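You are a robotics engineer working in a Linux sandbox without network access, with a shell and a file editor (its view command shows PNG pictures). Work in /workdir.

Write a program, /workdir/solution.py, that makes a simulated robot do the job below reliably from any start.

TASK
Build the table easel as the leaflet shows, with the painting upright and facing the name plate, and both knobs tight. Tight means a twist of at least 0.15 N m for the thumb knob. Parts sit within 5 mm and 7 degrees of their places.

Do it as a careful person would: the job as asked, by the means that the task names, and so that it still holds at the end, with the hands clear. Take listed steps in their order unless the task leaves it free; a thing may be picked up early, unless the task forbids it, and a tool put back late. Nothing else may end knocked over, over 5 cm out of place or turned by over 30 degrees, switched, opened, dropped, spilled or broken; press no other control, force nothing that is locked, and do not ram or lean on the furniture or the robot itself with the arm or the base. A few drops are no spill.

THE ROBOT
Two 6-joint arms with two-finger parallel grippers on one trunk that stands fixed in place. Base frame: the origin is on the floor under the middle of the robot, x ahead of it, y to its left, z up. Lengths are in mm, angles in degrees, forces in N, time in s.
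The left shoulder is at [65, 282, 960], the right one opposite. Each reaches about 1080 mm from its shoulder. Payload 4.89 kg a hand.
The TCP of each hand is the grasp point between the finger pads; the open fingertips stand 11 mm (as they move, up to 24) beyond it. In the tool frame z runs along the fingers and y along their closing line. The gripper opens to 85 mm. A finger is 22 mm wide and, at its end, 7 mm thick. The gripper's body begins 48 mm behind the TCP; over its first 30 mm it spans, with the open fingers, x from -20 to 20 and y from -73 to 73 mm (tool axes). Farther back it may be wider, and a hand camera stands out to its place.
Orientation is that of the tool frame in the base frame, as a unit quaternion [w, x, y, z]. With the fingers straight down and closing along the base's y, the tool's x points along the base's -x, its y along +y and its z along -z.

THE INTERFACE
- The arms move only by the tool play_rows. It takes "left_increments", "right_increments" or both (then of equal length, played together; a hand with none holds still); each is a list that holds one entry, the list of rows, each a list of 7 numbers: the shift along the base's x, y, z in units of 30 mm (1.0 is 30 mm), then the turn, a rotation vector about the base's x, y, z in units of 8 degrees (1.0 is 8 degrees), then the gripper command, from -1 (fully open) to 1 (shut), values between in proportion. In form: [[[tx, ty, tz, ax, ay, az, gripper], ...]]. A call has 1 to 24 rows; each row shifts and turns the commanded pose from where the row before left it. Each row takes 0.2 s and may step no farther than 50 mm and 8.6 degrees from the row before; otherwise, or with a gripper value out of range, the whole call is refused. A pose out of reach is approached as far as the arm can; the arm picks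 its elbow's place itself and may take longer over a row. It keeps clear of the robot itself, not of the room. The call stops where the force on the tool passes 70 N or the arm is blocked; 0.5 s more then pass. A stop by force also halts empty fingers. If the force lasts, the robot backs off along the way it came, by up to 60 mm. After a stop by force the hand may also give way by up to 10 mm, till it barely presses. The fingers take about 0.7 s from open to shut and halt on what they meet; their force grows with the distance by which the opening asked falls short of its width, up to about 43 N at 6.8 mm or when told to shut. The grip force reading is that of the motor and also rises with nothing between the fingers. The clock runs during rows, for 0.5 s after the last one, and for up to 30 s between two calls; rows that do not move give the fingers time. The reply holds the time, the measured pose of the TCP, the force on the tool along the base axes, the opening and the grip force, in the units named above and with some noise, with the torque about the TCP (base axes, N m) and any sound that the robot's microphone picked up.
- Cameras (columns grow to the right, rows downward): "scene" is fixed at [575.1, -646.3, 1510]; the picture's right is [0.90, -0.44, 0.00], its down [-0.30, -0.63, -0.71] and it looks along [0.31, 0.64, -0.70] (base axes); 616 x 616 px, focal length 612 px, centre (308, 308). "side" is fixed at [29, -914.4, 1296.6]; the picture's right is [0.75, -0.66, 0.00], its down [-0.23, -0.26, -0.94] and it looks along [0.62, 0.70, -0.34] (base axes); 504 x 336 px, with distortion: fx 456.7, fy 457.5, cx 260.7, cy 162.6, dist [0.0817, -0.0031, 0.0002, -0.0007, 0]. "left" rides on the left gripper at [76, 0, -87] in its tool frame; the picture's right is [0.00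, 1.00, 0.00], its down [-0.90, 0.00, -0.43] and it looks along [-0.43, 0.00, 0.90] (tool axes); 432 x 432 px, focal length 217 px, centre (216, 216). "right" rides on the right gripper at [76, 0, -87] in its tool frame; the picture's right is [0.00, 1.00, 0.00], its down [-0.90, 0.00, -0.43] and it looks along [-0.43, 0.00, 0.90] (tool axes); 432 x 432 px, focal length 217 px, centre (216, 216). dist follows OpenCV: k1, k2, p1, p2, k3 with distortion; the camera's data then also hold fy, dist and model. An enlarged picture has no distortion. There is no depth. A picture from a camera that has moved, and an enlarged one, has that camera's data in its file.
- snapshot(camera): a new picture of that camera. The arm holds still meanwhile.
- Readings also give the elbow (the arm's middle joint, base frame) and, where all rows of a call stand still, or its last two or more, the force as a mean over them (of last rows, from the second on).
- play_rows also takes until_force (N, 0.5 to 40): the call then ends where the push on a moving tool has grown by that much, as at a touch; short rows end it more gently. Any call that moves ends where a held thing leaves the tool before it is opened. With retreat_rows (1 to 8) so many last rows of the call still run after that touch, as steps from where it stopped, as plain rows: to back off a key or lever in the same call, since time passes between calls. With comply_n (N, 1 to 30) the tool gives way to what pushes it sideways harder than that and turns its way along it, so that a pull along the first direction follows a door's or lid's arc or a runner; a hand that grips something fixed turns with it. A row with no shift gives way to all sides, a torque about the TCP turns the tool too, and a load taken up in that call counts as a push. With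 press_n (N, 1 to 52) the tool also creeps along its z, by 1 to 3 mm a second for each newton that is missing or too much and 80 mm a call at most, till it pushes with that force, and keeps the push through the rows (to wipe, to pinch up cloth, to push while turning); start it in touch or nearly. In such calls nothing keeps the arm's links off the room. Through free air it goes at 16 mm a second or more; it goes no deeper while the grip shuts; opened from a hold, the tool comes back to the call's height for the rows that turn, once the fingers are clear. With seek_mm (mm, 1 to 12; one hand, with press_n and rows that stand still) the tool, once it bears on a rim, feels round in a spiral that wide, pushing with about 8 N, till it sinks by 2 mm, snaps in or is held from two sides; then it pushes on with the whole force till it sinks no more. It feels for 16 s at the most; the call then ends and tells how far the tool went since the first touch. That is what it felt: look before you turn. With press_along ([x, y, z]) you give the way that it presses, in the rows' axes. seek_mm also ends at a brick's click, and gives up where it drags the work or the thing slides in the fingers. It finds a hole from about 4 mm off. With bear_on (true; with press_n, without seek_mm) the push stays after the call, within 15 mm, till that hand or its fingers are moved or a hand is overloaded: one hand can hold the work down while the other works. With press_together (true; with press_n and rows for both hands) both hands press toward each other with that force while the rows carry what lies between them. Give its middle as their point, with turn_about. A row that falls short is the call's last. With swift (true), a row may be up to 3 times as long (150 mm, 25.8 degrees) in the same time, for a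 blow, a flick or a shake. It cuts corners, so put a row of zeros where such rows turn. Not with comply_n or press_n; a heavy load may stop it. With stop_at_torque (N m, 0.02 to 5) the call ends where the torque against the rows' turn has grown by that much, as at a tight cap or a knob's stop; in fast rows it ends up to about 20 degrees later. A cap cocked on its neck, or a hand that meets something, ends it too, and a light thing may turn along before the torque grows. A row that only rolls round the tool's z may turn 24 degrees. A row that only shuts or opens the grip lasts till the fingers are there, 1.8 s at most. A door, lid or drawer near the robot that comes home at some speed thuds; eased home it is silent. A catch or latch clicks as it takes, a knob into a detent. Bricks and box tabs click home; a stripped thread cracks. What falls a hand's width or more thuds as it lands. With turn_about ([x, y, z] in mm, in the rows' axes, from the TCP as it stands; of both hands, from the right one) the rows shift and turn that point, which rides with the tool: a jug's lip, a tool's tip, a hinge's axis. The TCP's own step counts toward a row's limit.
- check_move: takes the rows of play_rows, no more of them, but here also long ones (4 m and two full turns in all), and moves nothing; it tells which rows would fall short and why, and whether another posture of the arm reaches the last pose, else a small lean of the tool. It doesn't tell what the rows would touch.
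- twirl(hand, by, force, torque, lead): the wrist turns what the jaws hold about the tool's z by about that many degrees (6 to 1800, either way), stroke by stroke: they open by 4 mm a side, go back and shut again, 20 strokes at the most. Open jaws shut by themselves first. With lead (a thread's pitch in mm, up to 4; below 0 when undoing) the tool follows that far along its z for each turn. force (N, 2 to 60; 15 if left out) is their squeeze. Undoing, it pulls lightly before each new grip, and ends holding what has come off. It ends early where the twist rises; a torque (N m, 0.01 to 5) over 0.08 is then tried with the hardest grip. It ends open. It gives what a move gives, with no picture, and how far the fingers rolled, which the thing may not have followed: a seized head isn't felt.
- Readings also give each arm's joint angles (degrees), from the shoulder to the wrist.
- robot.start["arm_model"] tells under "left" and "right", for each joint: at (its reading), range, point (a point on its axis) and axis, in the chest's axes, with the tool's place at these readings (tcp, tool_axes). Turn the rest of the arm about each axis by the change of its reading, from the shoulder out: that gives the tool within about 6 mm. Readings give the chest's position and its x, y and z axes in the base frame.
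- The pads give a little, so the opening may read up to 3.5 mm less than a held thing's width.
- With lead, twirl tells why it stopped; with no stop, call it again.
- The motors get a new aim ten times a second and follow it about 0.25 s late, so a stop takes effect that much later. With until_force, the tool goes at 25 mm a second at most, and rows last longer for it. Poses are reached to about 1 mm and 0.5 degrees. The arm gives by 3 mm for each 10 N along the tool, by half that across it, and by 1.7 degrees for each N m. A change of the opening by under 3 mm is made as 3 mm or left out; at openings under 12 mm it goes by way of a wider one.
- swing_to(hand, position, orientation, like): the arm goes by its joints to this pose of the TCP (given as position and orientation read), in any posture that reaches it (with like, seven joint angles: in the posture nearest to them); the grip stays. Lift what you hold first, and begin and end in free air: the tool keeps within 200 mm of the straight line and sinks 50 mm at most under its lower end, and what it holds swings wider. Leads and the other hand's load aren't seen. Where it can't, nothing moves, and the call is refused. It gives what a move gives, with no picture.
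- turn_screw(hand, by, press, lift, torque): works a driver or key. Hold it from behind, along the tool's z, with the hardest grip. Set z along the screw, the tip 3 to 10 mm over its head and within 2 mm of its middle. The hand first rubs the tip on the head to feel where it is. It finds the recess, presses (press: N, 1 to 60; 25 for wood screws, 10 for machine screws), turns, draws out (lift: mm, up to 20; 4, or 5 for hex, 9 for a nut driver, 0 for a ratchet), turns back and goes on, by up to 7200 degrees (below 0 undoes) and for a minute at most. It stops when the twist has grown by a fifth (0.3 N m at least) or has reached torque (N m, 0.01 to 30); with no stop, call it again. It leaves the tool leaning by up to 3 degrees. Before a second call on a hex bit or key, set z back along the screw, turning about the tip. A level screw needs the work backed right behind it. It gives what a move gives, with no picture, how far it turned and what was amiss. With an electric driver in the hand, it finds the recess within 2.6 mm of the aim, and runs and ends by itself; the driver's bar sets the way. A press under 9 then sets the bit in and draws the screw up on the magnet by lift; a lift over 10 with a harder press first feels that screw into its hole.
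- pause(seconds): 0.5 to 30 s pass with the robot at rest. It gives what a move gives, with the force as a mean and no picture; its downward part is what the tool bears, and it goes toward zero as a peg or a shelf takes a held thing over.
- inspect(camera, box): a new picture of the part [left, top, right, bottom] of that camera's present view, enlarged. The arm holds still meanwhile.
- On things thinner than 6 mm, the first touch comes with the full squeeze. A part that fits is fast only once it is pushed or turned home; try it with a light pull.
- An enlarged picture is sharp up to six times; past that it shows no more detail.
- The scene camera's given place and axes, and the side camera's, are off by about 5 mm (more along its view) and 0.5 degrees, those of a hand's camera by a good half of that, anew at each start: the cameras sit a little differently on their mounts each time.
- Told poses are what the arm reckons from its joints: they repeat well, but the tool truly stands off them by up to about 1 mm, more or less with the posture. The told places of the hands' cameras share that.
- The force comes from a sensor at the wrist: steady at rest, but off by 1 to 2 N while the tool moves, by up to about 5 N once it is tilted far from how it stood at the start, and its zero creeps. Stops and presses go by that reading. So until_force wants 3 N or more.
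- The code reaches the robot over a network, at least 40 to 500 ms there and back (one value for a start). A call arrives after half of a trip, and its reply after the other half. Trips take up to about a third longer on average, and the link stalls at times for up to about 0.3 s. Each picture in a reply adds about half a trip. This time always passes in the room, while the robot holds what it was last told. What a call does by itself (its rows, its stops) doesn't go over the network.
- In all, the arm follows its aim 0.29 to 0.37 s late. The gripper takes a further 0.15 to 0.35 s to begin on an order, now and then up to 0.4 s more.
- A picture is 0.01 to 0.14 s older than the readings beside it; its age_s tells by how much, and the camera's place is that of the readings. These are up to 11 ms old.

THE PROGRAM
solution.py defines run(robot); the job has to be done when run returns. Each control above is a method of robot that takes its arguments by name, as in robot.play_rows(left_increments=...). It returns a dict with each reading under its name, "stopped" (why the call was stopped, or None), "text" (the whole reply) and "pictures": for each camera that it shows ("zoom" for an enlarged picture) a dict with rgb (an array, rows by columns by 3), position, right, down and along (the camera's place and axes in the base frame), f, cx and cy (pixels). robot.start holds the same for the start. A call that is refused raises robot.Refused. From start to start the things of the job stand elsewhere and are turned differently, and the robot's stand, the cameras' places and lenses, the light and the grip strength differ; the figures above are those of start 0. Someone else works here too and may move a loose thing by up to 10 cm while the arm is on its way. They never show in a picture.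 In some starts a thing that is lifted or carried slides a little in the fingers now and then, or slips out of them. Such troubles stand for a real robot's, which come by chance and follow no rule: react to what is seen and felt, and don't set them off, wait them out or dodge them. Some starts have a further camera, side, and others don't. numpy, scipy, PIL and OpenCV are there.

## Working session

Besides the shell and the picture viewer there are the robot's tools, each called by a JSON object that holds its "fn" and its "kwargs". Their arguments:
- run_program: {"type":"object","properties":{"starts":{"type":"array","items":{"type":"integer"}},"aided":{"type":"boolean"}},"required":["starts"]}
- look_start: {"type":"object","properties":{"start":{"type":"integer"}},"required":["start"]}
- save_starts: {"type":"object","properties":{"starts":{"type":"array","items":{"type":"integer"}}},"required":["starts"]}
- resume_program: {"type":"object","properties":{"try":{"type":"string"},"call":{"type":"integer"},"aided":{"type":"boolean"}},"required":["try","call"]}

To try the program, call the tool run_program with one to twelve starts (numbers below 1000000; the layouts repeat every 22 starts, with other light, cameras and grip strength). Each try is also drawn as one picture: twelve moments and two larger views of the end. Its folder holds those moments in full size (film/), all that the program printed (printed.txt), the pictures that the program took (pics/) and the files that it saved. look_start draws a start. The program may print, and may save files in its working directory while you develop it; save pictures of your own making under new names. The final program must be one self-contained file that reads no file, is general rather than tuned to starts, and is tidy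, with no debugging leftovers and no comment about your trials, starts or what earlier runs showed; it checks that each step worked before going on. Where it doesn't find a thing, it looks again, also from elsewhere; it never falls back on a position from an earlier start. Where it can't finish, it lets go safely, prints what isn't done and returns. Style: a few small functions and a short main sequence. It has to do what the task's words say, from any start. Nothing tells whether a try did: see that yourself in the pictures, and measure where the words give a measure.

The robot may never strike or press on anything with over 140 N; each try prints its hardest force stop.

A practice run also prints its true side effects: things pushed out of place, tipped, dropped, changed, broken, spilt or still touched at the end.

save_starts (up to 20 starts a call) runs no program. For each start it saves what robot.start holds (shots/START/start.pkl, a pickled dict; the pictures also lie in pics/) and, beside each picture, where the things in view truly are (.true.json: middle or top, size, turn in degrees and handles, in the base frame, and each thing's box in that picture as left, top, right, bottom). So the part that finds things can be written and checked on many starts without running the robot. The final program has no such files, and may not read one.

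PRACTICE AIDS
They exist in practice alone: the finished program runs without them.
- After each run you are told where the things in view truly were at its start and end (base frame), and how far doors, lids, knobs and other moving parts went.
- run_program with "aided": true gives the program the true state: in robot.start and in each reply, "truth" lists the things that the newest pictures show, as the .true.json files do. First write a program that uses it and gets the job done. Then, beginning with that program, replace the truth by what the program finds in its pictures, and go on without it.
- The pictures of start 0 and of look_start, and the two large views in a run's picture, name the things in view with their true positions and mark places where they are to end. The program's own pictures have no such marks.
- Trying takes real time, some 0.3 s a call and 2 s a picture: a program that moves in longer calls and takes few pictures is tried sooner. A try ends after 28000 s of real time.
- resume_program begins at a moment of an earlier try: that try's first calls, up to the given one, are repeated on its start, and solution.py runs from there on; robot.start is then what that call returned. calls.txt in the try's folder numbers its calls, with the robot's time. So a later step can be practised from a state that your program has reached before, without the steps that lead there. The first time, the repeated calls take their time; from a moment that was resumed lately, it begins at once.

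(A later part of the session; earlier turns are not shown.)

```bash
cd /workdir/dev && cat b_vision.py c_robot.py
```

```text
# ---------------------------------------------------------------- fitting parts to pictures

class View:
    """A picture, its camera's pose, and the balls of the robot that may hide things in it."""

    def __init__(self, picture, eye, balls):
        self.rgb, self.eye, self.balls = picture['rgb'], eye, balls
        self.f, self.centre = picture['f'], np.array([picture['cx'], picture['cy']]) - 0.5

    @cached_property
    def image(self):
        return 16 * np.sqrt(self.rgb.astype(np.float32) + 8)

    def project(self, points):
        p = carry(inv(self.eye), points)
        return self.centre + self.f * p[..., :2] / np.maximum(p[..., 2:], 1)

    def sample(self, pixels):
        u, v = np.clip(pixels, -9, 9999).astype(np.float32).reshape(len(pixels), -1, 2).transpose(2, 0, 1)
        values = cv2.remap(self.image, u, v, cv2.INTER_LINEAR, borderMode=cv2.BORDER_REPLICATE)
        return values.reshape(*pixels.shape[:-1], 3)

    def shows(self, points, border=5):
        """Which points lie in the picture and not behind the robot."""
        pixels = self.project(points)
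        inside = ((pixels > border) & (pixels < np.array(self.rgb.shape[1::-1]) - border)).all(1)
        rays, balls = points[inside] - self.eye[:3, 3], self.balls[:, :3] - self.eye[:3, 3]
        along = np.clip(rays @ balls.T, 0, (rays ** 2).sum(1, keepdims=True)) / norm(rays, axis=1, keepdims=True)
        miss = (balls ** 2).sum(1) - 2 * along * (rays @ balls.T) / norm(rays, axis=1, keepdims=True) + along ** 2
        inside[inside] = (miss > (self.balls[:, 3] + 1) ** 2).all(1)
        return inside


def visible_edges(part, view, others):
    """Points and directions of those edges of a part that the view shows."""
    samples, eye = EDGES[part.kind], view.eye[:3, 3]
    sight = carry(inv(part.T), eye) - samples[:, :3]
    one, two = ((samples[:, k:k + 3] * sight).sum(1) / norm(sight, axis=1) for k in (6, 9))
    samples = samples[(one * two < 0) | ((np.minimum(one, two) > 0.2) & (samples[:, 12] == 0))]
    points, directions = carry(part.T, samples[:, :3]), samples[:, 3:6] @ part.T[:3, :3].T
    seen = view.shows(points) & ~Solids([part, *others]).hide(eye, points)
    return points[seen], directions[seen]


def edge_profiles(part, views, others, reach):
    """For each visible edge point: pixels moved per unit twist, and the contrast across the edge."""
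    gains, profiles = [np.zeros((0, 6))], [np.zeros((0, 2 * reach + 1))]
    for view in views:
        points, directions = visible_edges(part, view, others)
        if not len(points):
            continue
        pixels = view.project(points)
        along = view.project(points + 0.1 * directions) - pixels
        along /= norm(along, axis=1, keepdims=True) + 1e-9
        across = along[:, ::-1] * (1, -1)
        gain = np.stack([((view.project(points + 0.01 * e) - pixels) * across).sum(1) for e in (X, Y, Z)], 1) * 100
        grid = (pixels[:, None, None] + np.arange(-reach - 3, reach + 4)[:, None, None] * across[:, None, None]
                + np.arange(-2, 3)[:, None] * along[:, None, None])
        contrast = norm(gaussian_filter1d(view.sample(grid).mean(2), 1.0, axis=1, order=1), axis=2)[:, 3:-3]
        gains.append(np.c_[gain, np.cross(points, gain)])
        profiles.append(contrast)
    return np.vstack(gains), np.vstack(profiles)


def edge_offsets(profiles, width):
    """Where the nearest clear edge lies in each profile (pixels), and how much it is trusted."""
    reach, rows = profiles.shape[1] // 2, np.arange(len(profiles))
    middle = profiles[:, 1:-1]
    peaks = middle * (middle >= profiles[:, :-2]) * (middle > profiles[:, 2:])
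    best = (peaks * np.exp(-0.5 * (np.arange(1 - reach, reach) / width) ** 2)).argmax(1)
    a, b, c = (profiles[rows, best + k] for k in range(3))
    offsets = best + 1 - reach + np.clip(0.5 * (c - a) / (2 * b - a - c + 1e-6), -0.5, 0.5)
    clear = peaks[rows, best] ** 2 / (peaks[rows, best] ** 2 + 3.0 ** 2)
    return offsets, clear / (1 + (offsets / (0.6 * width)) ** 2) ** 2


def best_step(gains, profiles):
    """The grid point, within one unit of each freedom, that lays the most edge points on contrast."""
    reach, every = profiles.shape[1] // 2, len(gains) // 300 + 1
    gains, profiles = gains[::every], profiles[::every]
    spans, pitch = np.percentile(np.abs(gains), 90, axis=0), 1.5
    while np.prod(2 * (spans // pitch) + 1) > 9000:
        pitch *= 1.1
    slack = int(pitch * 0.5)
    support = maximum_filter1d(profiles / (profiles + 6.0), 2 * slack + 1, axis=1)
    support = gaussian_filter1d(support, 0.5 + slack / 2, axis=1)
    axes = [np.arange(-n, n + 1) / max(n, 1) for n in spans // pitch]
    grid = np.stack(np.meshgrid(*axes), -1).reshape(-1, len(axes))
    columns = np.clip(np.rint(grid @ gains.T).astype(int) + reach, 0, 2 * reach)
    score = support[np.arange(len(gains)), columns].mean(1)
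    return grid[(score * (1 - 0.02 * (grid ** 2).sum(1))).argmax()]


def fit(part, views, others, freedoms):
    """Moves a part onto its edges in the views; gives the share of them that was found.

    freedoms are twists, each as large as its doubt.
    """
    freedoms, moved = np.array(freedoms), np.zeros(len(freedoms))
    start = part.T
    for scale in (1.0, 0.3):
        gains, _ = edge_profiles(part, views, others, 1)
        if len(gains) < 8:
            return 0.0
        reach = int(min(150, np.abs(gains @ freedoms.T).sum(1).max() * scale)) + 4
        gains, profiles = edge_profiles(part, views, others, reach)
        moved += scale * best_step(gains @ freedoms.T * scale, profiles)
        part.T = flow(moved @ freedoms) @ start
    for width in (4.0, 3.0, 2.0, 2.0, 1.5):
        gains, profiles = edge_profiles(part, views, others, 9)
        offsets, trust = edge_offsets(profiles, width)
        gains = gains @ freedoms.T
        weighted = gains.T * trust / 4.0
        moved += np.linalg.solve(weighted @ gains + np.eye(len(moved)), weighted @ offsets - moved)
        part.T = flow(moved @ freedoms) @ start
    return float(np.mean((trust > 0.12) / (1 + (offsets / 1.3) ** 6))) if len(trust) >= 8 else 0.0


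def lying(part, mm=8.0, degrees=5.0, loose=0.3):
    """Freedoms of a part that rests on something level; loose is the doubt of height and tilt."""
    foot = part.at()
    return [twist(mm * X), twist(mm * Y), twist(axis=degrees * Z, about=part.middle()), twist(loose * Z),
            twist(axis=loose * X, about=foot), twist(axis=loose * Y, about=foot)]


def lens_error(part, views, others):
    """The twist (tool frame) by which a hand's camera sits off, from several views of one part."""
    prior = np.r_[[3.0] * 3, [0.006] * 3, [20.0] * 2, 0.5, 0.002, 0.002, 0.2]
    normal, right = np.diag(prior ** -2), np.zeros(12)
    centre = part.at()
    about = np.array([twist(e) for e in (X, Y, Z)] + [twist(axis=np.degrees(e), about=centre) for e in (X, Y, Z)]).T
    for view in views:
        copy = Part(part.kind, part.T)
        if fit(copy, [view], others, lying(copy, 12, 4, 2.5)) < 0.4:
            continue
        gains, profiles = edge_profiles(copy, [view], others, 9)
        gains = gains @ about
        doubt = inv(gains.T * edge_offsets(profiles, 1.5)[1] / 4 @ gains + 1e-3 * np.eye(6))
        weight = inv(doubt + np.diag([0.3] * 3 + [0.001] * 3) ** 2)
        R, eye = view.tool[:3, :3], view.eye[:3, 3]
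        camera = np.array([twist(e) for e in R.T] + [twist(axis=np.degrees(e), about=eye) for e in R.T]).T
        model = np.c_[-inv(about) @ camera, np.eye(6)]
        d, r = gap(part.T, copy.T)
        normal += model.T @ weight @ model
        right += model.T @ weight @ np.r_[d, np.radians(r)]
    solution = np.linalg.solve(normal, right)
    part.T = flow(about @ solution[6:]) @ part.T
    return solution[:3], np.degrees(solution[3:6])


# ---------------------------------------------------------------- the hands

def camera_pose(picture):
    T = shift(*picture['position'])
    T[:3, :3] = Rotation.from_matrix(np.c_[picture['right'], picture['down'], picture['along']]).as_matrix()
    return T


class Hand:
    """One arm with its gripper and camera."""

    def __init__(self, cell, name, side):
        self.cell, self.name, self.side = cell, name, side
        self.aim = self.pose()                                  # the commanded pose
        self.opening, self.asked = 85.0, 85.0
        self.held = self.hold = None                            # a part, and its pose in the tool frame
        self.picture = cell.robot.start['pictures'][name]
        self.mount = inv(self.aim) @ camera_pose(self.picture)  # the camera as told
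        self.lens = self.mount                                  # the camera as calibrated
        self.home = tool((440, side * 400, 1060))

    def reading(self, what):
        return self.cell.readings[f'{self.name}_{what}']

    def pose(self):
        T = shift(*self.reading('position'))
        T[:3, :3] = Rotation.from_quat(np.roll(self.reading('orientation'), -1)).as_matrix()
        return T

    def balls(self, T=None, opening=None):
        """The balls of gripper, wrist and forearm with the tool at T; None if out of reach."""
        q = joints(self.side, self.aim if T is None else T)
        if q is None and T is not None:
            return None
        balls = gripper(self.opening if opening is None else opening)
        balls[:, :3] = carry(self.aim if T is None else T, balls[:, :3])
        return balls if q is None else np.r_[balls, links(self.side, q)[1]]

    def occluders(self, T):
        """The gripper's balls that stand before its own camera."""
        balls = gripper(self.opening)
        balls = balls[norm(balls[:, :3] - self.lens[:3, 3], axis=1) > 45]
        return np.c_[carry(T, balls[:, :3]), balls[:, 3]]

    def room(self, T, solids, opening=None, load=None):
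        """The least distance of the arm at T, and of its load (tool frame), from the solids."""
        balls = self.balls(T, opening)
        if balls is None:
            return -1e3
        if load is not None:
            balls = np.r_[balls, np.c_[carry(T, load), np.zeros(len(load))]]
        return (np.minimum(solids.distance(balls[:, :3]), balls[:, 2] - TABLE + 4) - balls[:, 3]).min()

    def note(self, reply):
        self.cell.readings.update(reply)
        if self.held:
            self.held.T = self.pose() @ self.hold
        return reply['stopped']

    def follow(self, poses, rest=0, **options):
        """Plays rows through these poses and tells why they stopped early, if they did."""
        poses = list(poses) + [poses[-1] if poses else self.aim] * rest
        for i in range(0, len(poses), 24):
            path = [self.aim] + poses[i:i + 24]
            rows = [[*(d / 30).tolist(), *(r / 8).tolist(), 1 - self.asked / 42.5]
                    for d, r in map(gap, path, path[1:])]
            stopped = self.note(self.cell.robot.play_rows(**{f'{self.name}_increments': [rows]}, **options))
            self.aim = self.pose() if stopped else path[-1]
            if stopped and "row's line" in stopped:
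                way = path[-1][:3, 3] - path[0][:3, 3]
                self.aim = shift(*way * (way @ (self.aim - path[0])[:3, 3]) / (way @ way)) @ path[0]
            if self.held and self.reading('opening') < self.opening - 3.5:
                kind, self.held = self.held.kind, None
                raise Lost(f'the {kind} slipped out of the fingers')
            if stopped:
                return stopped
        return None

    def move(self, T, step=40.0, rest=0):
        """Goes straight to T."""
        self.glide(line(self.aim, T, step), rest)

    def glide(self, poses, rest=0):
        stopped = self.follow(poses, rest)
        if stopped:
            raise Trouble(f'the {self.name} hand {stopped}')

    def open(self, opening):
        self.asked = float(np.clip(opening, 0, 85))
        self.follow([self.aim])
        self.opening = float(np.clip(self.reading('opening'), 0, 85))

    def raised(self, T, height):
        """Joint angles for T lifted by this much, and drawn in as far as the reach demands."""
        inward = (60, self.side * 420, T[2, 3]) - T[:3, 3]
        for pull in range(0, 260, 20):
            q = joints(self.side, shift(*height * Z + pull * inward / norm(inward)) @ T)
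            if q is not None:
                return q
        raise Trouble(f'the {self.name} hand cannot reach there')

    def route(self, goal):
        """Poses that lead to the goal, over the lowest height that clears everything."""
        solids = self.cell.solids(but=[self.held])
        load = carry(self.hold, EDGES[self.held.kind][::4, :3]) if self.held else None
        ends = [self.room(T, solids, load=load) for T in (self.aim, goal)]
        best = (-1e9, None)
        for height in (0, 830, 880, 930, 980, 1030, 1080, 1130, 1180):
            stops = [self.raised(T, max(0, h - T[2, 3])) for T, h in
                     ((self.aim, 0), (self.aim, height), (goal, height), (goal, 0))]
            path = []
            for a, b in zip(stops, stops[1:]):
                n = int(np.abs((b - a) * (1000, 900, 600, 400, 400, 200)).sum() / 22) + 1
                path += [links(self.side, a + (b - a) * k / n)[0] for k in range(1, n + 1)]
            spare = min(self.room(T, solids, load=load) - min(25, *(end - 2 + 0.25 * norm((T - E)[:3, 3])
                        for end, E in zip(ends, (self.aim, goal)))) for T in path)
            best = max(best, (spare, path), key=lambda option: option[0])
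            if spare >= 0:
                break
        rows = [self.aim]
        for T, following in zip(best[1], best[1][1:]):
            d, r = gap(rows[-1], following)
            if norm(d) > 44 or norm(r) > 8:
                rows += line(rows[-1], T, 46, 8.3)
        return rows[1:] + line(rows[-1], goal, 46, 8.3)

    def travel(self, goal, rest=0):
        """Goes to the goal through free air, with the other hand at home."""
        for other in self.cell.hands:
            if other is not self and goal is not self.home and norm((other.aim - other.home)[:3, 3]) > 5:
                other.travel(other.home)
        self.glide(self.route(goal), rest)
        d, r = gap(self.aim, self.pose())
        if rest and (norm(d) > 1.5 or norm(r) > 0.6):
            self.aim = self.pose()
            self.move(goal, rest=rest)

    def look(self, points=None, margin=0.0):
        """A picture from the hand's camera, enlarged to these points if any are given."""
        box = window(self.picture, self.aim @ self.lens, points, margin)
        picture = self.cell.robot.inspect(camera=self.name, box=box)['pictures']['zoom']
        T = camera_pose(picture) @ inv(self.mount)
        view = View(picture, T @ self.lens, self.occluders(T))
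        view.tool = T
        return view


def window(picture, eye, points, margin):
    """The square of a camera's picture that holds these points and a margin (mm) around them."""
    size = picture['rgb'].shape[0]
    if points is None:
        return [0, 0, size, size]
    p = carry(inv(eye), points)
    pixels = np.clip((picture['cx'], picture['cy']) + picture['f'] * p[:, :2] / np.maximum(p[:, 2:], 1), 0, size)
    side = int(np.clip(np.ptp(pixels, axis=0).max() + 2 * margin * picture['f'] / p[:, 2].mean(), size / 5, size))
    left, top = np.clip((pixels.min(0) + pixels.max(0) - side) / 2, 0, size - side).astype(int).tolist()
    return [left, top, left + side, top + side]


class Cell:
    """The robot and what it knows of the table."""

    def __init__(self, robot):
        self.robot, self.readings, self.parts = robot, dict(robot.start), {}
        self.hands = [Hand(self, 'left', 1), Hand(self, 'right', -1)]

    def others(self, *but):
        return [part for part in self.parts.values() if part not in but]

    def solids(self, but=()):
        return Solids(self.others(*but))

    def look(self, points=None, margin=0.0):
        """A picture from the scene camera, enlarged to these points if any are given."""
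        start = self.robot.start['pictures']['scene']
        box = window(start, camera_pose(start), points, margin)
        picture = self.robot.inspect(camera='scene', box=box)['pictures']['zoom']
        return View(picture, camera_pose(picture), np.vstack([hand.balls() for hand in self.hands]))
```

```bash
cd /workdir/dev && cat d_plan.py
```

```text
# ---------------------------------------------------------------- planning

SOCKET = 6.0                             # the sockets' floor above the table
# The leaflet's steps in order: each part's seat in the base's frame.
SEATS = {
    'post 1': (SPAN, POST_LINE, SOCKET), 'post 2': (-SPAN, POST_LINE, SOCKET),
    'collar 1': (SPAN, POST_LINE, 30), 'collar 2': (-SPAN, POST_LINE, 30),
    'ledge': (0, POST_LINE, 50),
    'painting': (0, POST_LINE, 56),
    'bar': (0, POST_LINE, 137),
    'rail': (0, POST_LINE, SOCKET + SHOULDER),
    'knob 1': (SPAN, POST_LINE, SOCKET + SHOULDER + 12), 'knob 2': (-SPAN, POST_LINE, SOCKET + SHOULDER + 12),
    'crest': (0, POST_LINE, SOCKET + SHOULDER + 3),
    'plate': (0, SLOT_LINE, 20),
}
# Heights above the table at which a part's underside is clear of everything that it goes onto.
ENTRY = {'post': 30, 'painting': 68, 'crest': SOCKET + SHOULDER + 12, 'plate': 30}
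ENTRY.update(dict.fromkeys(('collar', 'ledge', 'bar', 'rail', 'knob'), SOCKET + 186))
# Turns about z under which a part looks the same.
ALIKE = {'post': (0, 90, 180, 270), 'collar': (0, 90, 180, 270), 'knob': range(0, 360, 30),
         'ledge': (0, 180), 'bar': (0, 180), 'rail': (0, 180), 'crest': (0, 180)}
FLAT = ('collar', 'knob', 'ledge', 'bar', 'rail')
LIFT = 30.0


class Grip:
    """Where the tool stands in a part's frame, the width that it holds, and how awkward that is."""

    def __init__(self, point, yaw, lean, width, depth=None, floor=2.5, cost=0.0):
        s, c = abs(np.sin(np.radians(lean))), np.cos(np.radians(lean))
        if depth is None:                # as deep as the floor allows
            depth = (point[2] - floor - 11 * s) / c
        self.T = tool(point, yaw, lean) @ shift(z=depth - fingertip(width))
        self.lean, self.width, self.open = lean, width, min(width + 18, 85)
        self.cost = cost + abs(lean) / 10


def bar_grips(width, height):
    return [Grip((x, 0, height / 2), yaw, lean, width, cost=abs(x) / 20)
            for x in (0, -20, 20, -45, 45) for yaw in (0, 180) for lean in (0, 15, 30, -15, -30)]


def hole_grips(kind, y, hole):
    """Grips for dragging: a corner of one finger in a square hole, the other finger outside."""
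    half, grips = SIZE[kind] / 2, []
    for end, lean in product((1, -1), (25, 35, 42)):
        s, c = np.sin(np.radians(lean)), np.cos(np.radians(lean))
        for out, wall in ((end * X, half[0] - SPAN), (Y, half[1] - y), (-Y, half[1] + y)):
            width = wall - hole / 2
            for ahead in (np.cross(out, Z), np.cross(Z, out)):
                corner = ((end * SPAN, y, 2 * half[2] + 1.2 - hole * s * c) + out * (wall - width / 2)
                          + ahead * hole * (s * s - 0.5))
                yaw = np.degrees(np.arctan2(ahead[1], ahead[0]))
                grips.append(Grip(corner + 11 * (c * ahead + s * Z), yaw, lean, width, 0, cost=40 / width))
                grips[-1].open = width + 8
    return grips


GRIPS = {
    'post': [Grip((0, 0, SHOULDER - 18), yaw, lean, 14, 14) for yaw in ALIKE['post'] for lean in (0, 15, 30, 40)],
    'collar': [Grip((0, 0, 12), yaw, lean, 28) for yaw in ALIKE['collar'] for lean in (0, 20, 35, 42, -35, -42)],
    'knob': [Grip((0, 0, 11), yaw, lean, 26, floor=4 - abs(lean) / 25) for yaw in ALIKE['knob'] for lean in (0, 20, 38, -35)],
    'ledge': bar_grips(42, 18), 'bar': bar_grips(28, 16), 'rail': bar_grips(26, 12),
    'painting': [Grip((x, 0, 77), yaw, lean, 6, 13, cost=abs(x) / 20)
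                 for x in (0, -30, 30) for yaw in (0, 180) for lean in (0, 15, 30)],
    'crest': [Grip((0, 0, 42), yaw, lean, 12, 12) for yaw in (0, 180) for lean in (0, 15, 30, 40)]
    + [Grip((0, 0, 36), yaw, lean, 50, 10, cost=6) for yaw in (90, 270) for lean in (0, 25)],
    'plate': [Grip((0, 0, 25), 90, lean, 70, floor=13) for lean in (15, 22, 30, 40)]
    + [Grip((0, 0, 25), 270, -36, 70, floor=13)],
}
DRAGS = {'base': hole_grips('base', POST_LINE, 15), 'ledge': hole_grips('ledge', 0, 15.4),
         'bar': hole_grips('bar', 0, 15.4)}


def strain(hand, poses, solids, opening):
    """How awkward these tool poses are for the arm; infinite if out of reach or in collision."""
    angles = [joints(hand.side, T) for T in poses]
    if any(q is None for q in angles):
        return np.inf
    room = min(hand.room(T, solids, opening) for T in poses)
    elbow, roll = np.degrees(min(q[2] for q in angles)), np.degrees(max(abs(q[5]) for q in angles))
    return np.inf if room < 2 else max(0, 35 - elbow) / 5 + (roll / 110) ** 3 + max(0, 6 - room)


def plan_carry(cell, part, goal, rise, before, after, seating=True):
    """The best (cost, hand, grip, goal) to lift a part from among 'before' and lower it among 'after'.

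    Without 'before', only the setting down is planned.
    """
    best = (np.inf, None, None, None)
    for grip, hand in product(GRIPS[part.kind], cell.hands):
        if grip.cost >= best[0] or (seating and part.kind == 'knob' and grip.lean):
            continue
        cost = grip.cost
        if before:
            cost += strain(hand, [shift(z=z) @ part.T @ grip.T for z in (0, LIFT)], before, grip.open)
        for yaw in ALIKE.get(part.kind, (0,)) if seating and before else (0,):
            if cost < best[0]:
                end = goal @ turn(yaw * Z)
                poses = [shift(z=z) @ end @ grip.T for z in np.linspace(0, rise, int(rise / 35) + 2)]
                total = cost + strain(hand, poses, after, min(grip.width + 8, 85))
                best = min(best, (total, hand, grip, end), key=lambda option: option[0])
    return best


def plan_seating(cell, name, site, away=(), source=None):
    """plan_carry for a step, with the easel built up to it on this site and some parts away."""
    part, done = cell.parts[name], list(SEATS)[:list(SEATS).index(name)]
    built = [Part('base', site)] + [Part(cell.parts[n].kind, site @ shift(*SEATS[n])) for n in done]
    solids = Solids(built + cell.others(part, *away, *(cell.parts[n] for n in done + ['base'])))
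    rise = ENTRY[part.kind] - SEATS[name][2] + 22
    source = source or (None if part in away else part)
    return plan_carry(cell, source or part, site @ shift(*SEATS[name]), rise, source and solids, solids)


def plan_drag(cell, part, goal, away=()):
    """The best (cost, hand, grip) to drag a part to the goal by one of its holes."""
    path, solids = [part.T] + line(part.T, goal, 30, 10), cell.solids(but=[part, *away])
    path += [shift(z=15) @ part.T, shift(z=15) @ goal]
    options = [(grip.cost + strain(hand, [T @ grip.T for T in path], solids, grip.open), hand, grip)
               for grip, hand in product(DRAGS[part.kind], cell.hands)]
    return min([(np.inf, None, None)] + options, key=lambda option: option[0])


def sweep(part, goal):
    return Solids([Part(part.kind, T) for T in [part.T] + line(part.T, goal, 20, 8)])


def on_table(cell, kind, T, margin):
    corners = carry(T, oblong(*SIZE[kind][:2], 0))[:, :2]
    return ((corners > cell.table[0] + margin) & (corners < cell.table[1] - margin)).all()


def choose_site(cell):
    """Where both arms can work on the base, and the parts that have to make way for it."""
    base, options = cell.parts['base'], []
    others = cell.others(base)
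    outlines = [part.points(5) for part in others]
    spots = [shift(x, y, TABLE) @ turn((heading(base.T) + yaw) * Z)
             for x, y, yaw in product(range(660, 841, 20), range(-160, 161, 20), range(-90, 91, 15))]
    for site in [base.T] + spots:
        posts = carry(site, [SEATS['post 1'], SEATS['post 2']])
        left, right = (norm(posts[:, :2] - (60, y), axis=1) for y in (420, -420))
        stretch = max(left.mean(), right.mean(), np.minimum(left, right).max())
        if stretch > 870 or not on_table(cell, 'base', site, 8):
            continue
        swept = sweep(base, site)
        tower = Solids([Part('rail', site @ shift(y=POST_LINE))])
        away = [part for part, outline in zip(others, outlines) if swept.distance(outline).min() < 10
                or (part.kind in FLAT and tower.distance(part.at()[None])[0] < 70)]
        if all(part.kind in FLAT for part in away):
            d, r = gap(base.T, site)
            cost = 10 * len(away) + norm(d) / 50 + norm(r) / 30 + max(0, max(stretch, right.max()) - 830) / 8
            options.append((cost, site, away))
    best, tried = (np.inf, None, None), 0
    for cost, site, away in sorted(options, key=lambda option: option[0]):
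        if site is not base.T:
            cost += plan_drag(cell, base, site, away)[0]
        for name in ('plate', 'knob 1', 'knob 2', 'painting', 'crest', *list(SEATS)[:5], 'bar', 'rail'):
            if cost < best[0]:
                step = plan_seating(cell, name, site, away)[0]
                if np.isinf(step) and cell.parts[name].kind in FLAT:
                    step = 10 + plan_seating(cell, name, site, [*away, cell.parts[name]])[0]
                cost += step * 0.5
        best = min(best, (cost, site, away), key=lambda option: option[0])
        tried += np.isfinite(best[0])
        if tried >= 12:
            break
    if best[1] is None:
        raise Trouble('there is no place for the base within reach of both arms')
    return best[1:]


def free_spots(cell, name, site):
    """Places on the table, nearest first, that are out of the way and from which the part can be seated."""
    part, base = cell.parts[name], cell.parts['base']
    taken, swept = cell.solids(but=[part]), sweep(base, site)
    outline = EDGES[part.kind][::5, :3]
    yaws = range(0, 360, 30) if part.kind != 'knob' else (heading(part.T),)
    spots = [(np.hypot(x - part.T[0, 3], y - part.T[1, 3]) + abs((yaw - heading(part.T) + 180) % 360 - 180) / 2, x, y, yaw)
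             for x, y, yaw in product(range(600, 921, 25), range(-650, 651, 25), yaws)]
    for _, x, y, yaw in sorted(spots):
        T = shift(x, y, TABLE) @ turn(yaw * Z)
        if np.hypot(x - 60, abs(y) - 420) < 880 and on_table(cell, part.kind, T, 25):
            points = carry(T, outline)
            if min(taken.distance(points).min(), swept.distance(points).min()) > 24:
                if plan_seating(cell, name, site, source=Part(part.kind, T))[0] < 9:
                    yield T
```

```bash
cd /workdir/dev && cat f_job.py
```

```text
# ---------------------------------------------------------------- looking closely

def aimed(hand, target, yaw, lean, distance):
    """The tool pose that has the target at this distance before the camera, clear of the fingers."""
    T = tool((0, 0, 0), yaw, lean)
    eye = T @ hand.lens
    ray = eye[:3, 2] - 0.25 * eye[:3, 1]
    return shift(*target - eye[:3, 3] - distance * ray / norm(ray)) @ T


def calibration_poses(hand, part):
    """How good a set of views of this part the hand can take, and their poses."""
    solids, found = hand.cell.solids(), {}
    for yaw, lean in product(range(-100, 101, 20), (-15, 5, 25)):
        T = aimed(hand, part.middle(), yaw, lean, 250)
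        if hand.room(T, solids) > 20:
            found[yaw, lean] = T
    if len(found) < 4:
        return 0, []
    low, high = min(found)[0], max(found)[0]
    wishes = ((low, 5), ((low + high) / 2, 25), ((low + high) / 2, -15), (high, 5))
    chosen = [min(found, key=lambda key: norm(np.subtract(key, wish))) for wish in wishes]
    return min(high - low, 160), [found[key] for key in dict.fromkeys(chosen)]


def calibrate(hand):
    """Finds how the hand's camera truly sits, from views all round one large part."""
    cell = hand.cell
    options = [(*calibration_poses(hand, cell.parts[name]), cell.parts[name])
               for name in ('base', 'ledge', 'bar', 'rail', 'panel block')]
    for _, poses, part in sorted(options, key=lambda option: -option[0]):
        views, others, lens = [], cell.others(part), hand.lens
        for T in poses:
            hand.travel(T, rest=3)
            views.append(hand.look(part.points(), 18))
        for _ in range(3):
            d, r = lens_error(part, views, others)
            lens = shift(*d) @ turn(r, lens[:3, 3]) @ lens
            for view in views:
                view.eye = view.tool @ lens
        fit(part, views, others, lying(part, 2, 1))
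        if views and min(fit(part, [view], others, lying(part, 0.05, 0.02, 0.02)) for view in views) > 0.4:
            hand.lens = lens
            return
    raise Trouble(f'the {hand.name} camera could not be calibrated')


def standoff(hand, T):
    """A free pose a little short of T, from which the camera sees what lies there."""
    solids = hand.cell.solids()
    poses = [shift(z=up) @ T @ shift(z=-back) for back, up in ((55, 30), (30, 50), (75, 15), (0, 75), (25, 30))]
    return next((pose for pose in poses if hand.room(pose, solids, hand.asked) > 6), shift(z=LIFT) @ T)


def locate(hand, part, mm=10.0, degrees=6.0):
    """Refits a part from where the hand stands, and tells whether it is there."""
    view, others = hand.look(part.points(), mm + 5), hand.cell.others(part)
    guesses = [Part(part.kind, part.T @ turn(yaw * Z)) for yaw in ((0, 10, -10) if part.kind == 'knob' else (0,))]
    quality, T = max(((fit(guess, [view], others, lying(guess, mm, degrees)), guess.T) for guess in guesses),
                     key=lambda option: option[0])
    if quality > 0.5:
        part.T = T
    return quality > 0.5


def check_hold(hand):
    """Refits the held part, which may have slid or swung between the pads."""
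    part = hand.held
    view = hand.look(part.points(), 10)
    y, pads = view.tool[:3, 1], carry(view.tool, (0, 0, 12))
    x, swing = np.cross(y, Z), 6 if SIZE[part.kind][0] > 100 else 2
    part.T = view.tool @ hand.hold
    freedoms = [twist(2 * x), twist(2 * y), twist(7 * Z), twist(axis=0.4 * x, about=pads),
                twist(axis=swing * y, about=pads), twist(axis=(3 if part.kind == 'knob' else 0.4) * Z, about=pads)]
    if fit(part, [view], hand.cell.others(part), freedoms) > 0.45:
        hand.hold = inv(view.tool) @ part.T
    part.T = view.tool @ hand.hold


# ---------------------------------------------------------------- handling

def take(hand, part, grip):
    """Shuts the fingers on a part after a close look at it."""
    hand.asked = grip.open
    hand.travel(standoff(hand, part.T @ grip.T), rest=2)
    hand.opening = grip.open
    if not locate(hand, part):
        raise Lost(f'the {part.kind} is not where it was')
    goal = part.T @ grip.T
    hand.move(shift(z=24) @ goal, rest=1)
    hand.follow(line(hand.aim, goal, 5), rest=1, until_force=8)
    short = hand.pose()[2, 3] - goal[2, 3]
    if short < 2.5:
        hand.open(0)
    if short >= 2.5 or abs(hand.opening - grip.width + 1) > 3.5:
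        let_go(hand, grip.open)
        raise Lost(f'the fingers missed the {part.kind}')


def let_go(hand, opening, rise=LIFT):
    hand.held = None
    hand.open(opening)
    hand.move(shift(z=rise) @ hand.aim, 20)


def pick(hand, part, grip):
    take(hand, part, grip)
    hand.held, hand.hold = part, inv(grip.T)
    hand.move(shift(z=LIFT) @ hand.aim, 10)


def drag(cell, part, goal):
    """Slides a part that is too wide or too far to lift; it is held by one of its holes."""
    for _ in range(4):
        _, hand, grip = plan_drag(cell, part, goal)
        if hand is None:
            raise Trouble(f'the {part.kind} cannot be drawn nearer')
        take(hand, part, grip)
        hold = inv(part.T) @ hand.aim
        hand.glide([T @ hold for T in line(part.T, goal, 12, 3)], rest=1)
        part.T = goal
        let_go(hand, grip.open, 15)
        hand.travel(standoff(hand, goal @ grip.T), rest=2)
        if not locate(hand, part, 20, 12):
            raise Lost(f'the {part.kind} did not follow the hand')
        d, r = gap(part.T, goal)
        if norm(d) < 12 and norm(r) < 6:
            return


def relocate(cell, name, site):
    """Moves a flat part to a free place from which it can be seated."""
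    part = cell.parts[name]
    solids = cell.solids(but=[part])
    for _, spot in zip(range(40), free_spots(cell, name, site)):
        _, hand, grip, _ = plan_carry(cell, part, spot, LIFT, solids, solids, seating=False)
        if hand:
            pick(hand, part, grip)
            hand.travel(shift(z=LIFT) @ spot @ grip.T, rest=1)
            check_hold(hand)
            hand.move(shift(z=8) @ spot @ inv(hand.hold))
            hand.follow(line(hand.aim, shift(z=-12) @ hand.aim, 3), until_force=5)
            part.T = spot
            let_go(hand, grip.open)
            return
    raise Trouble(f'the {name} is out of reach')


# ---------------------------------------------------------------- seating

def bearers(name):
    """The parts that lead this one to its seat, with points that mark where it enters them."""
    kind, _, number = name.partition(' ')
    if kind in ('post', 'plate'):
        return {'base': oblong(*SIZE[kind][:2], 30, *SEATS[name][:2])}
    if kind in ('painting', 'crest'):
        return {'ledge': oblong(133, 10, 18)} if kind == 'painting' else {'rail': MORTISE + 12 * Z}
    top = np.r_[oblong(10, 10, SHOULDER), [186.5 * Z]]
    return {f'post {n}': top for n in number or '12'}


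def vantage(hand, near, marks):
    """The free pose, close to this one, from which the hand's camera sees the most of these points."""
    cell, part = hand.cell, hand.held
    solids, load = cell.solids(but=[part]), carry(hand.hold, EDGES[part.kind][::4, :3])
    aside = near[:3, 1]
    ahead = np.cross(aside, Z)
    best = (-1e9, near)
    for x, y, z, lean in product((0, 40, 80, 120), (25, -25, 45, -45, 70, -70), (0, 40, 90), (0, 20)):
        T = shift(*x * ahead + y * aside + z * Z) @ near @ turn(-lean * Y)
        cost = (norm((T - near)[:3, 3]) + 3 * lean + norm((T - hand.aim)[:3, 3]) / 10) / 400
        if 1 - cost > best[0] and hand.room(T, solids, load=load) > 8:
            view = View(hand.picture, T @ hand.lens, hand.occluders(T))
            hidden = Solids([*cell.others(part), Part(part.kind, T @ hand.hold)]).hide
            seen = [view.shows(marks + d, 25) & ~hidden(view.eye[:3, 3], marks + d) for d in (3 * aside, -3 * aside)]
            best = max(best, (np.mean(seen) - cost, T), key=lambda option: option[0])
    return best[1]


def sight_bearer(hand, part, marks):
    """Refits the part of the easel that the next one goes onto."""
    if part.kind == 'post':
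        top = part.at(z=175)
        part.T = shift(*top[:2], TABLE + SOCKET) @ turn(heading(part.T) * Z)
        freedoms = [twist(5 * X), twist(5 * Y), twist(axis=3 * Z, about=top), twist(0.7 * Z),
                    twist(axis=0.5 * X, about=top), twist(axis=0.5 * Y, about=top)]
        views = [hand.look(marks, 18)]
    else:
        freedoms, views = lying(part, 6, 3), [hand.look(part.points(), 8), hand.look(marks, 25)]
    if fit(part, views, hand.cell.others(part), freedoms) < 0.45:
        raise Lost(f'the {part.kind} is not where it was')


def seat_and_mouth(cell, name):
    """Poses of a part in its seat and where it begins to enter."""
    base, leads = cell.parts['base'].T, [cell.parts[n] for n in bearers(name)]
    seat, lead = base @ shift(*SEATS[name]), leads[0]
    entry = TABLE + ENTRY[cell.parts[name].kind]
    if lead.kind == 'base':
        return seat, shift(z=entry - seat[2, 3]) @ seat
    poses = []
    for height in (seat[2, 3], entry):
        points = np.array([part.at(z=height - part.T[2, 3]) for part in leads])
        along = points[0] - points[1] if len(leads) == 2 else lead.T[:3, 0]
        off = (np.degrees(np.arctan2(along[1], along[0])) - heading(base) + 45) % 90 - 45
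        poses.append(shift(*points.mean(0)[:2], height) @ turn((heading(base) + off) * Z))
    return poses


def hover(hand, name, yaw):
    """Brings the held part beside its place, so that the camera sees both, and refits them."""
    cell = hand.cell
    near = shift(z=22) @ seat_and_mouth(cell, name)[1] @ turn(yaw * Z) @ inv(hand.hold)
    for bearer, marks in bearers(name).items():
        marks = carry(cell.parts[bearer].T, marks)
        hand.travel(vantage(hand, near, marks), rest=2)
        sight_bearer(hand, cell.parts[bearer], marks)
    check_hold(hand)


PECKS = [(0, 0), (0, 1), (0, -1), (1, 0), (-1, 0), (1, 1), (-1, -1), (1, -1), (-1, 1), (0, 2), (0, -2)]


def peck(hand, seat, mouth, nudge):
    """Lowers the held part from above the mouth till it bears, and gives its height over the seat."""
    offset, back = shift(*mouth[:3, :3] @ (*nudge, 0)), inv(hand.hold)
    hand.move(shift(z=max(0, mouth[2, 3] + 4 - hand.held.T[2, 3])) @ hand.aim, 10)
    hand.move(offset @ shift(z=4) @ mouth @ back, rest=2)
    hand.follow(line(hand.aim, offset @ shift(z=-5) @ seat @ back, 4), until_force=8)
    print('   peck', nudge, 'above seat %.1f' % (hand.held.T[2, 3] - seat[2, 3]))
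    return hand.held.T[2, 3] - seat[2, 3]


def lower(hand, name, yaw):
    """Lowers the held part into its seat; tries round about while it stands on a rim."""
    kind = hand.held.kind
    seat, mouth = (T @ turn(yaw * Z) for T in seat_and_mouth(hand.cell, name))
    hand.travel(shift(z=16) @ mouth @ inv(hand.hold))
    limit = peck(hand, seat, mouth, (5, 0)) - 1.3 if kind == 'knob' else 3
    step = 0.9 if kind in ('crest', 'plate') else 1.5
    return any(peck(hand, seat, mouth, np.multiply(nudge, step)) < limit for nudge in PECKS)


def tighten(hand):
    hand.held = None
    for _ in range(6):
        reply = hand.cell.robot.twirl(hand=hand.name, by=1800, force=20, torque=0.22, lead=1.0)
        stopped = hand.note(reply)
        hand.aim = hand.pose()
        print('   twirl', reply['fingers rolled'], reply['strokes'], stopped, reply['time_s'], hand.aim[:3, 3])
        if stopped:
            break
    if 'torque asked' not in (stopped or ''):
        raise Lost('the knob did not screw on')


def install(cell, name):
    part, site = cell.parts[name], cell.parts['base'].T
    _, hand, grip, goal = plan_seating(cell, name, site)
    if hand is None:
        relocate(cell, name, site)
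        _, hand, grip, goal = plan_seating(cell, name, site)
    yaw = heading(inv(site) @ goal)
    print(name, hand.name, 'lean', grip.lean, 'yaw', round(yaw))
    pick(hand, part, grip)
    hover(hand, name, yaw)
    if not lower(hand, name, yaw):
        raise Trouble(f'the {name} does not go in')
    rise = ENTRY[part.kind] + TABLE - part.T[2, 3] + 22
    if part.kind == 'knob':
        tighten(hand)
    let_go(hand, min(grip.width + 8, 85), rise)
    hand.travel(standoff(hand, goal @ grip.T), rest=1)
    locate(hand, part, 3, 3)
```

```bash
cd /workdir/dev && cat t_truth.py t_log.py t_job.py t_resume.py t_x.py lib.py build.sh; nproc; free -g
```

```text
NAMES = {'easel base': 'base', 'easel post': 'post', 'collar': 'collar', 'easel ledge': 'ledge', 'panel painting': 'painting',
         'clamp bar': 'bar', 'top rail': 'rail', 'sun crest': 'crest', 'stamped name plate': 'plate', 'thumb knob': 'knob',
         'post block': 'post block', 'panel block': 'panel block'}


def true_parts(things):
    parts = {}
    for t in things:
        kind = NAMES.get(t['name'])
        if kind:
            name = kind
            if kind in ('post', 'collar', 'knob'):
                name = kind + (' 2' if kind + ' 1' in parts else ' 1')
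            parts[name] = Part(kind, shift(*t['centre'][:2], t['foot_top_z'][0]) @ turn((t['yaw'] + 15 * (kind == 'knob')) * Z))
    if 'panel block' not in parts and 'plate' in parts and 'painting' in parts:
        parts['panel block'] = Part('panel block', shift(*(parts['plate'].at() + parts['painting'].at())[:2] / 2, 740) @ turn(heading(parts['plate'].T) * Z))
    if 'post block' not in parts and 'crest' in parts:
        parts['post block'] = Part('post block', shift(*parts['crest'].at()[:2], 740) @ turn(heading(parts['crest'].T) * Z))
    return parts


def dump(view):
    return dict(rgb=view.rgb, eye=view.eye, balls=view.balls, f=view.f, cx=view.centre[0] + .5, cy=view.centre[1] + .5, tool=getattr(view, 'tool', None))


def undump(d):
    v = View(d, d['eye'], d['balls']); v.tool = d['tool']
    return v


def overlay(view, parts, others=(), scale=1, color=(0, 255, 0)):
    im = cv2.resize(view.rgb, None, fx=scale, fy=scale, interpolation=cv2.INTER_CUBIC)
    for p in parts:
        pts, _ = visible_edges(p, view, [o for o in others if o is not p])
        for u, v in (view.project(pts) + .5) * scale - .5:
            cv2.circle(im, (int(round(u * 16)), int(round(v * 16))), 12, color, -1, cv2.LINE_AA, 4)
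    return im


def restore(cell, st):
    cell.parts = {n: Part(k, T) for n, (k, T) in st['parts'].items()}
    cell.table = st['table']
    for h, d in zip(cell.hands, st['hands']):
        for k, v in d.items():
            setattr(h, k, v)


import pickle, time as _time
np.set_printoptions(precision=2, suppress=True, linewidth=170)
_print, _log = print, []


def print(*a):
    text = ' '.join(map(str, a))
    if not _log:
        _log.append(open('log.txt', 'w'))
    _log[0].write(text + '\n'); _log[0].flush()
    if text.startswith(('TROUBLE', 'LOST', 'DONE', 'Not done', 'The easel')):
        _print(text[:200])


DEV = dict(truth={}, n=0, cell=None, depth=0, fits=[], calls=0)


def _true_of(part):
    best = None
    for t in DEV['truth'].values():
        if NAMES.get(t['name']) == part.kind:
            d = norm(np.array(t['centre']) - part.middle())
            if best is None or d < best[0]:
                best = (d, t)


class Spy:
    def __init__(self, robot):
        self._r, self.start, self.Refused = robot, robot.start, robot.Refused
        self._note(robot.start)

    def _note(self, reply):
        if reply.get('truth'):
            DEV['truth'] = dict(enumerate(reply['truth']))

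    def __getattr__(self, name):
        def call(**kw):
            reply = getattr(self._r, name)(**kw)
            DEV['calls'] += 1
            self._note(reply)
            if reply.get('stopped'):
                h = 'left' if 'left_increments' in kw or kw.get('hand') == 'left' else 'right'
                print('      [%d] stop:' % DEV['calls'], reply['stopped'][:70], 'F', reply.get(h + '_force'), 'M', reply.get(h + '_moment'), 'op', reply.get(h + '_opening'))
            if 'sound' in reply.get('text', '').lower() or 'thud' in reply.get('text', ''):
                print('      [%d] heard:' % DEV['calls'], [l for l in reply['text'].splitlines() if 'sound' in l.lower() or 'thud' in l])
            return reply
        return call


_fit = fit


def fit(part, views, others, freedoms):
    before = part.T
    q = _fit(part, views, others, freedoms)
    import sys
    caller = sys._getframe(1).f_code.co_name
    if caller == '<genexpr>': caller = sys._getframe(2).f_code.co_name
    if caller in ('locate', 'check_hold', 'sight_bearer', 'verify', 'refit'):
        d, r = gap(before, part.T)
        t = _true_of(part)
        err = (part.middle() - t['centre']) if t else None
        DEV['n'] += 1
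        print('    fit#%d [%d] t=%.0f %s %s q=%.2f moved' % (DEV['n'], DEV['calls'], DEV['cell'].readings.get('time_s', 0), caller, part.kind, q), d, r, 'err', err, t and 'yaw %.1f/%s z%s' % (heading(part.T), t['yaw'], t['foot_top_z']))
        im = overlay(views[0], [part], others, 2 if views[0].rgb.shape[0] < 500 else 1)
        cv2.imwrite('f%03d_%s.jpg' % (DEV['n'], part.kind.replace(' ', '')), im[:, :, ::-1])
        DEV['fits'].append(dict(n=DEV['n'], caller=caller, kind=part.kind, before=before, after=part.T, q=q, views=[dump(v) for v in views],
                                others=[(o.kind, o.T) for o in others], freedoms=np.array(freedoms), truth=t))
    return q


def save_state(cell, tag):
    state = dict(parts={n: (p.kind, p.T) for n, p in cell.parts.items()}, table=cell.table, calls=DEV['calls'], start={k: v for k, v in cell.robot.start.items()},
                 hands=[dict(aim=h.aim, lens=h.lens, mount=h.mount, opening=h.opening, asked=h.asked, picture={k: v for k, v in h.picture.items()}) for h in cell.hands])
    pickle.dump(state, open('state_%s.pkl' % tag.replace(' ', ''), 'wb'))
    print('== state', tag, 'call', DEV['calls'], 't', cell.readings.get('time_s'))


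_follow = Hand.follow


def _logged_follow(self, poses, rest=0, **options):
    r = _follow(self, poses, rest, **options)
    d, w = gap(self.aim, self.pose())
    if (norm(d) > 1.2 or norm(w) > 0.4) and (rest or options) or norm(d) > 6:
        print('      [%d] off aim' % DEV['calls'], d, w, 'rest', rest, options, 'F', self.reading('force'))
    return r


Hand.follow = _logged_follow


def refind(cell, name):
    part = cell.parts[name]
    for hand in cell.hands:
        hand.held = None
        hand.open(60)
        hand.travel(hand.home)
    DEV['n'] += 1
    cv2.imwrite('f%03d_lost.jpg' % DEV['n'], cell.look().rgb[:, :, ::-1])
    seated = [cell.parts[n] for n in list(SEATS)[:list(SEATS).index(name)]] if name in SEATS else []
    cands = [t for t in DEV['truth'].values() if NAMES.get(t['name']) == part.kind]
    twins = [p for p in cell.others(part) if p.kind == part.kind]
    t = max(cands, key=lambda t: min([norm(p.middle() - t['centre']) for p in twins], default=0))
    print('REFIND', name, t)
    part.T = shift(*t['centre'][:2], t['foot_top_z'][0]) @ turn((t['yaw'] + 15 * (part.kind == 'knob')) * Z)
    if abs(t['foot_top_z'][1] - t['foot_top_z'][0] - SIZE[part.kind][2]) > 2.5:
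        raise Trouble('not upright')


def try_install(cell, name):
    for _ in range(3):
        try:
            return install(cell, name)
        except Lost as e:
            print('LOST', e)
            refind(cell, name)


def run(robot):
    robot = Spy(robot)
    cell = DEV['cell'] = Cell(robot)
    cell.parts = true_parts(robot.start['truth'])
    cell.table = np.array([[585, -520], [1000, 540]])
    try:
        for hand in cell.hands:
            hand.travel(hand.home)
        for hand in cell.hands:
            calibrate(hand)
            print(hand.name, 'lens', gap(hand.mount, hand.lens))
        site, away = choose_site(cell)
        for name, part in cell.parts.items():
            if part in away:
                relocate(cell, name, site)
        if site is not cell.parts['base'].T:
            drag(cell, cell.parts['base'], site)
        save_state(cell, 'site')
        for name in SEATS:
            try_install(cell, name)
            save_state(cell, name)
    except Trouble as e:
        print('TROUBLE', e)
    finally:
        pickle.dump(DEV['fits'], open('fits.pkl', 'wb'))


def run(robot):
    st = pickle.load(open('/workdir/runs/' + RESUME, 'rb'))
    robot = Spy(robot)
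    DEV['calls'] = st['calls']
    robot.start = st.get('start') or pickle.load(open('/workdir/shots/0/start.pkl', 'rb'))
    cell = DEV['cell'] = Cell(robot)
    restore(cell, st)
    cell.readings.update(robot.pause(seconds=0.5))
    try:
        job(cell)
    except Trouble as e:
        print('TROUBLE', e)
    finally:
        pickle.dump(DEV['fits'], open('fits.pkl', 'wb'))

RESUME = '009_start0/state_bar.pkl'
def job(cell):
    for name in list(SEATS)[7:]:
        try_install(cell, name)
        save_state(cell, name)
import glob, os
_d=os.path.dirname(os.path.abspath(__file__))
for _f in sorted(glob.glob(_d+'/[a-h]_*.py'))+[_d+'/t_truth.py']:
    exec(compile(open(_f).read(),_f,'exec'))
import pickle, time
from PIL import Image
np.set_printoptions(precision=2,suppress=True,linewidth=160)
def sheet(ims,cols,f='/tmp/m.png'):
    h=max(i.shape[0] for i in ims); w=max(i.shape[1] for i in ims)
    M=np.zeros((-(-len(ims)//cols)*h,cols*w,3),'u1')
    for k,i in enumerate(ims): M[k//cols*h:k//cols*h+i.shape[0],k%cols*w:k%cols*w+i.shape[1]]=i
    Image.fromarray(M).save(f)
class _R: pass
def load_state(f):
    st=pickle.load(open(f,'rb')); r=_R(); r.start=pickle.load(open(_d+'/../shots/0/start.pkl','rb'))
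    cell=Cell(r); restore(cell,st); return cell
#!/bin/bash
cd /workdir/dev; cat [a-h]_*.py "$@" > ../solution.py; python -m py_compile ../solution.py && wc -l ../solution.py
2
               total        used        free      shared  buff/cache   available
Mem:               3           0           3           0           0           3
Swap:              0           0           0
```

View /workdir/start0/pics/000_scene.png

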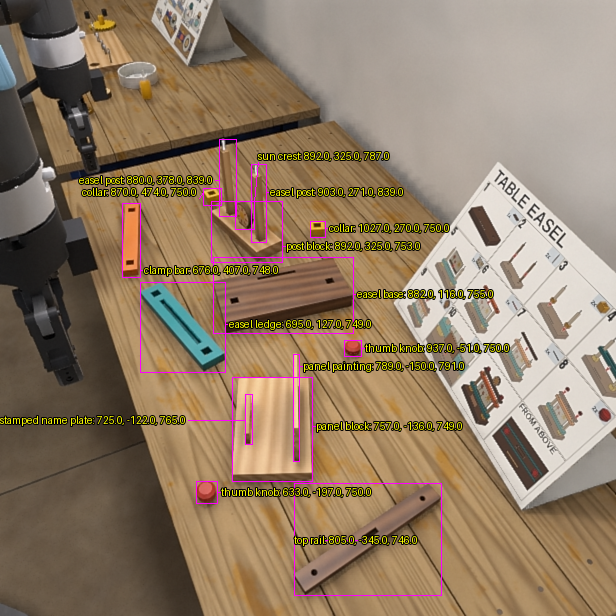

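```bash
cd /workdir && ls runs runs/014_start1 | head -150; cat brief.sh mont.py; grep -n "plate" runs/014_start1/log.txt runs/014_start2/log.txt runs/013_start0/log.txt | cut -c1-220
```

```text
runs:
002_start0
003_start0
004_start8
005_start13
006_start22
007_start0
007_start12
007_start3
007_start4
008_start0
009_start0
010_start0
011_start0
012_start0
013_start0
014_start1
014_start2

runs/014_start1:
calls.txt
f001_ledge.jpg
f002_ledge.jpg
f003_rail.jpg
f004_rail.jpg
f005_base.jpg
f006_base.jpg
f007_post.jpg
f008_base.jpg
f009_post.jpg
f010_post.jpg
f011_post.jpg
f012_base.jpg
f013_post.jpg
f014_post.jpg
f015_collar.jpg
f016_collar.jpg
f017_collar.jpg
f018_post.jpg
f019_collar.jpg
f020_collar.jpg
f021_collar.jpg
f022_post.jpg
f023_collar.jpg
f024_collar.jpg
f025_ledge.jpg
f026_post.jpg
f027_post.jpg
f028_ledge.jpg
f029_ledge.jpg
f030_painting.jpg
f031_ledge.jpg
f032_painting.jpg
f033_painting.jpg
f034_bar.jpg
f035_post.jpg
f036_post.jpg
f037_bar.jpg
f038_bar.jpg
f039_rail.jpg
f040_post.jpg
f041_post.jpg
f042_rail.jpg
f043_rail.jpg
f044_knob.jpg
f045_knob.jpg
f046_knob.jpg
f047_post.jpg
f048_knob.jpg
f049_knob.jpg
f050_knob.jpg
f051_knob.jpg
f052_knob.jpg
f053_knob.jpg
f054_knob.jpg
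f055_post.jpg
f056_knob.jpg
f057_knob.jpg
f058_knob.jpg
f059_knob.jpg
f060_crest.jpg
f061_rail.jpg
f062_crest.jpg
f063_crest.jpg
f064_plate.jpg
f065_base.jpg
f066_plate.jpg
film
film.png
fits.pkl
log.txt
pics
printed.txt
solution.py
state_bar.pkl
state_collar1.pkl
state_collar2.pkl
state_crest.pkl
state_knob1.pkl
state_knob2.pkl
state_ledge.pkl
state_painting.pkl
state_post1.pkl
state_post2.pkl
state_rail.pkl
state_site.pkl
#!/bin/bash
grep -v -e "fit#" -e "off aim" -e "force on the tool changed" /workdir/runs/$1/log.txt | cut -c1-200
import sys
from PIL import Image, ImageDraw
out=sys.argv[1]; cols=int(sys.argv[2]); size=int(sys.argv[3]); fs=sys.argv[4:]
rows=(len(fs)+cols-1)//cols
M=Image.new('RGB',(cols*size,rows*size))
for i,f in enumerate(fs):
    im=Image.open(f).convert('RGB'); s=size/max(im.size); im=im.resize((int(im.size[0]*s),int(im.size[1]*s)),Image.LANCZOS)
    ImageDraw.Draw(im).text((3,3),'/'.join(f.split('/')[-3:])[-40:],fill=(255,0,255))
    M.paste(im,((i%cols)*size,(i//cols)*size))
M.save(out)
runs/014_start1/log.txt:166:plate left lean 40 yaw 0
runs/014_start1/log.txt:167:    fit#64 [288] t=818 locate plate q=0.82 moved [-4.84 -2.8  -0.03] [-0.01 -0.01  0.35] err [-4.85 -2.79 -0.03] yaw -78.7/-79.0 z[748.0, 782.0]
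runs/014_start1/log.txt:169:    fit#66 [297] t=835 check_hold plate q=0.58 moved [ 1.97 -0.77  0.92] [ 0.56 -0.35  0.01] err [6.46 2.2  0.89] yaw 134.8/135.0 z[792.0, 826.0]
runs/014_start1/log.txt:194:TROUBLE the plate does not go in
runs/014_start2/log.txt:187:plate right lean 22 yaw 0
runs/014_start2/log.txt:189:    fit#76 [324] t=559 locate plate q=0.82 moved [3.88 0.58 0.  ] [0.02 0.02 0.27] err [3.89 0.58 0.  ] yaw -115.7/-116.0 z[748.0, 782.0]
runs/014_start2/log.txt:193:    fit#78 [332] t=571 check_hold plate q=0.70 moved [-1.8  -2.11  3.41] [ 0.   -0.11  0.02] err [-0.27 -1.34  3.93] yaw -67.7/-67.0 z[792.0, 826.0]
runs/014_start2/log.txt:231:TROUBLE the plate does not go ingrep: runs/013_start0/log.txt: No such file or directory
```

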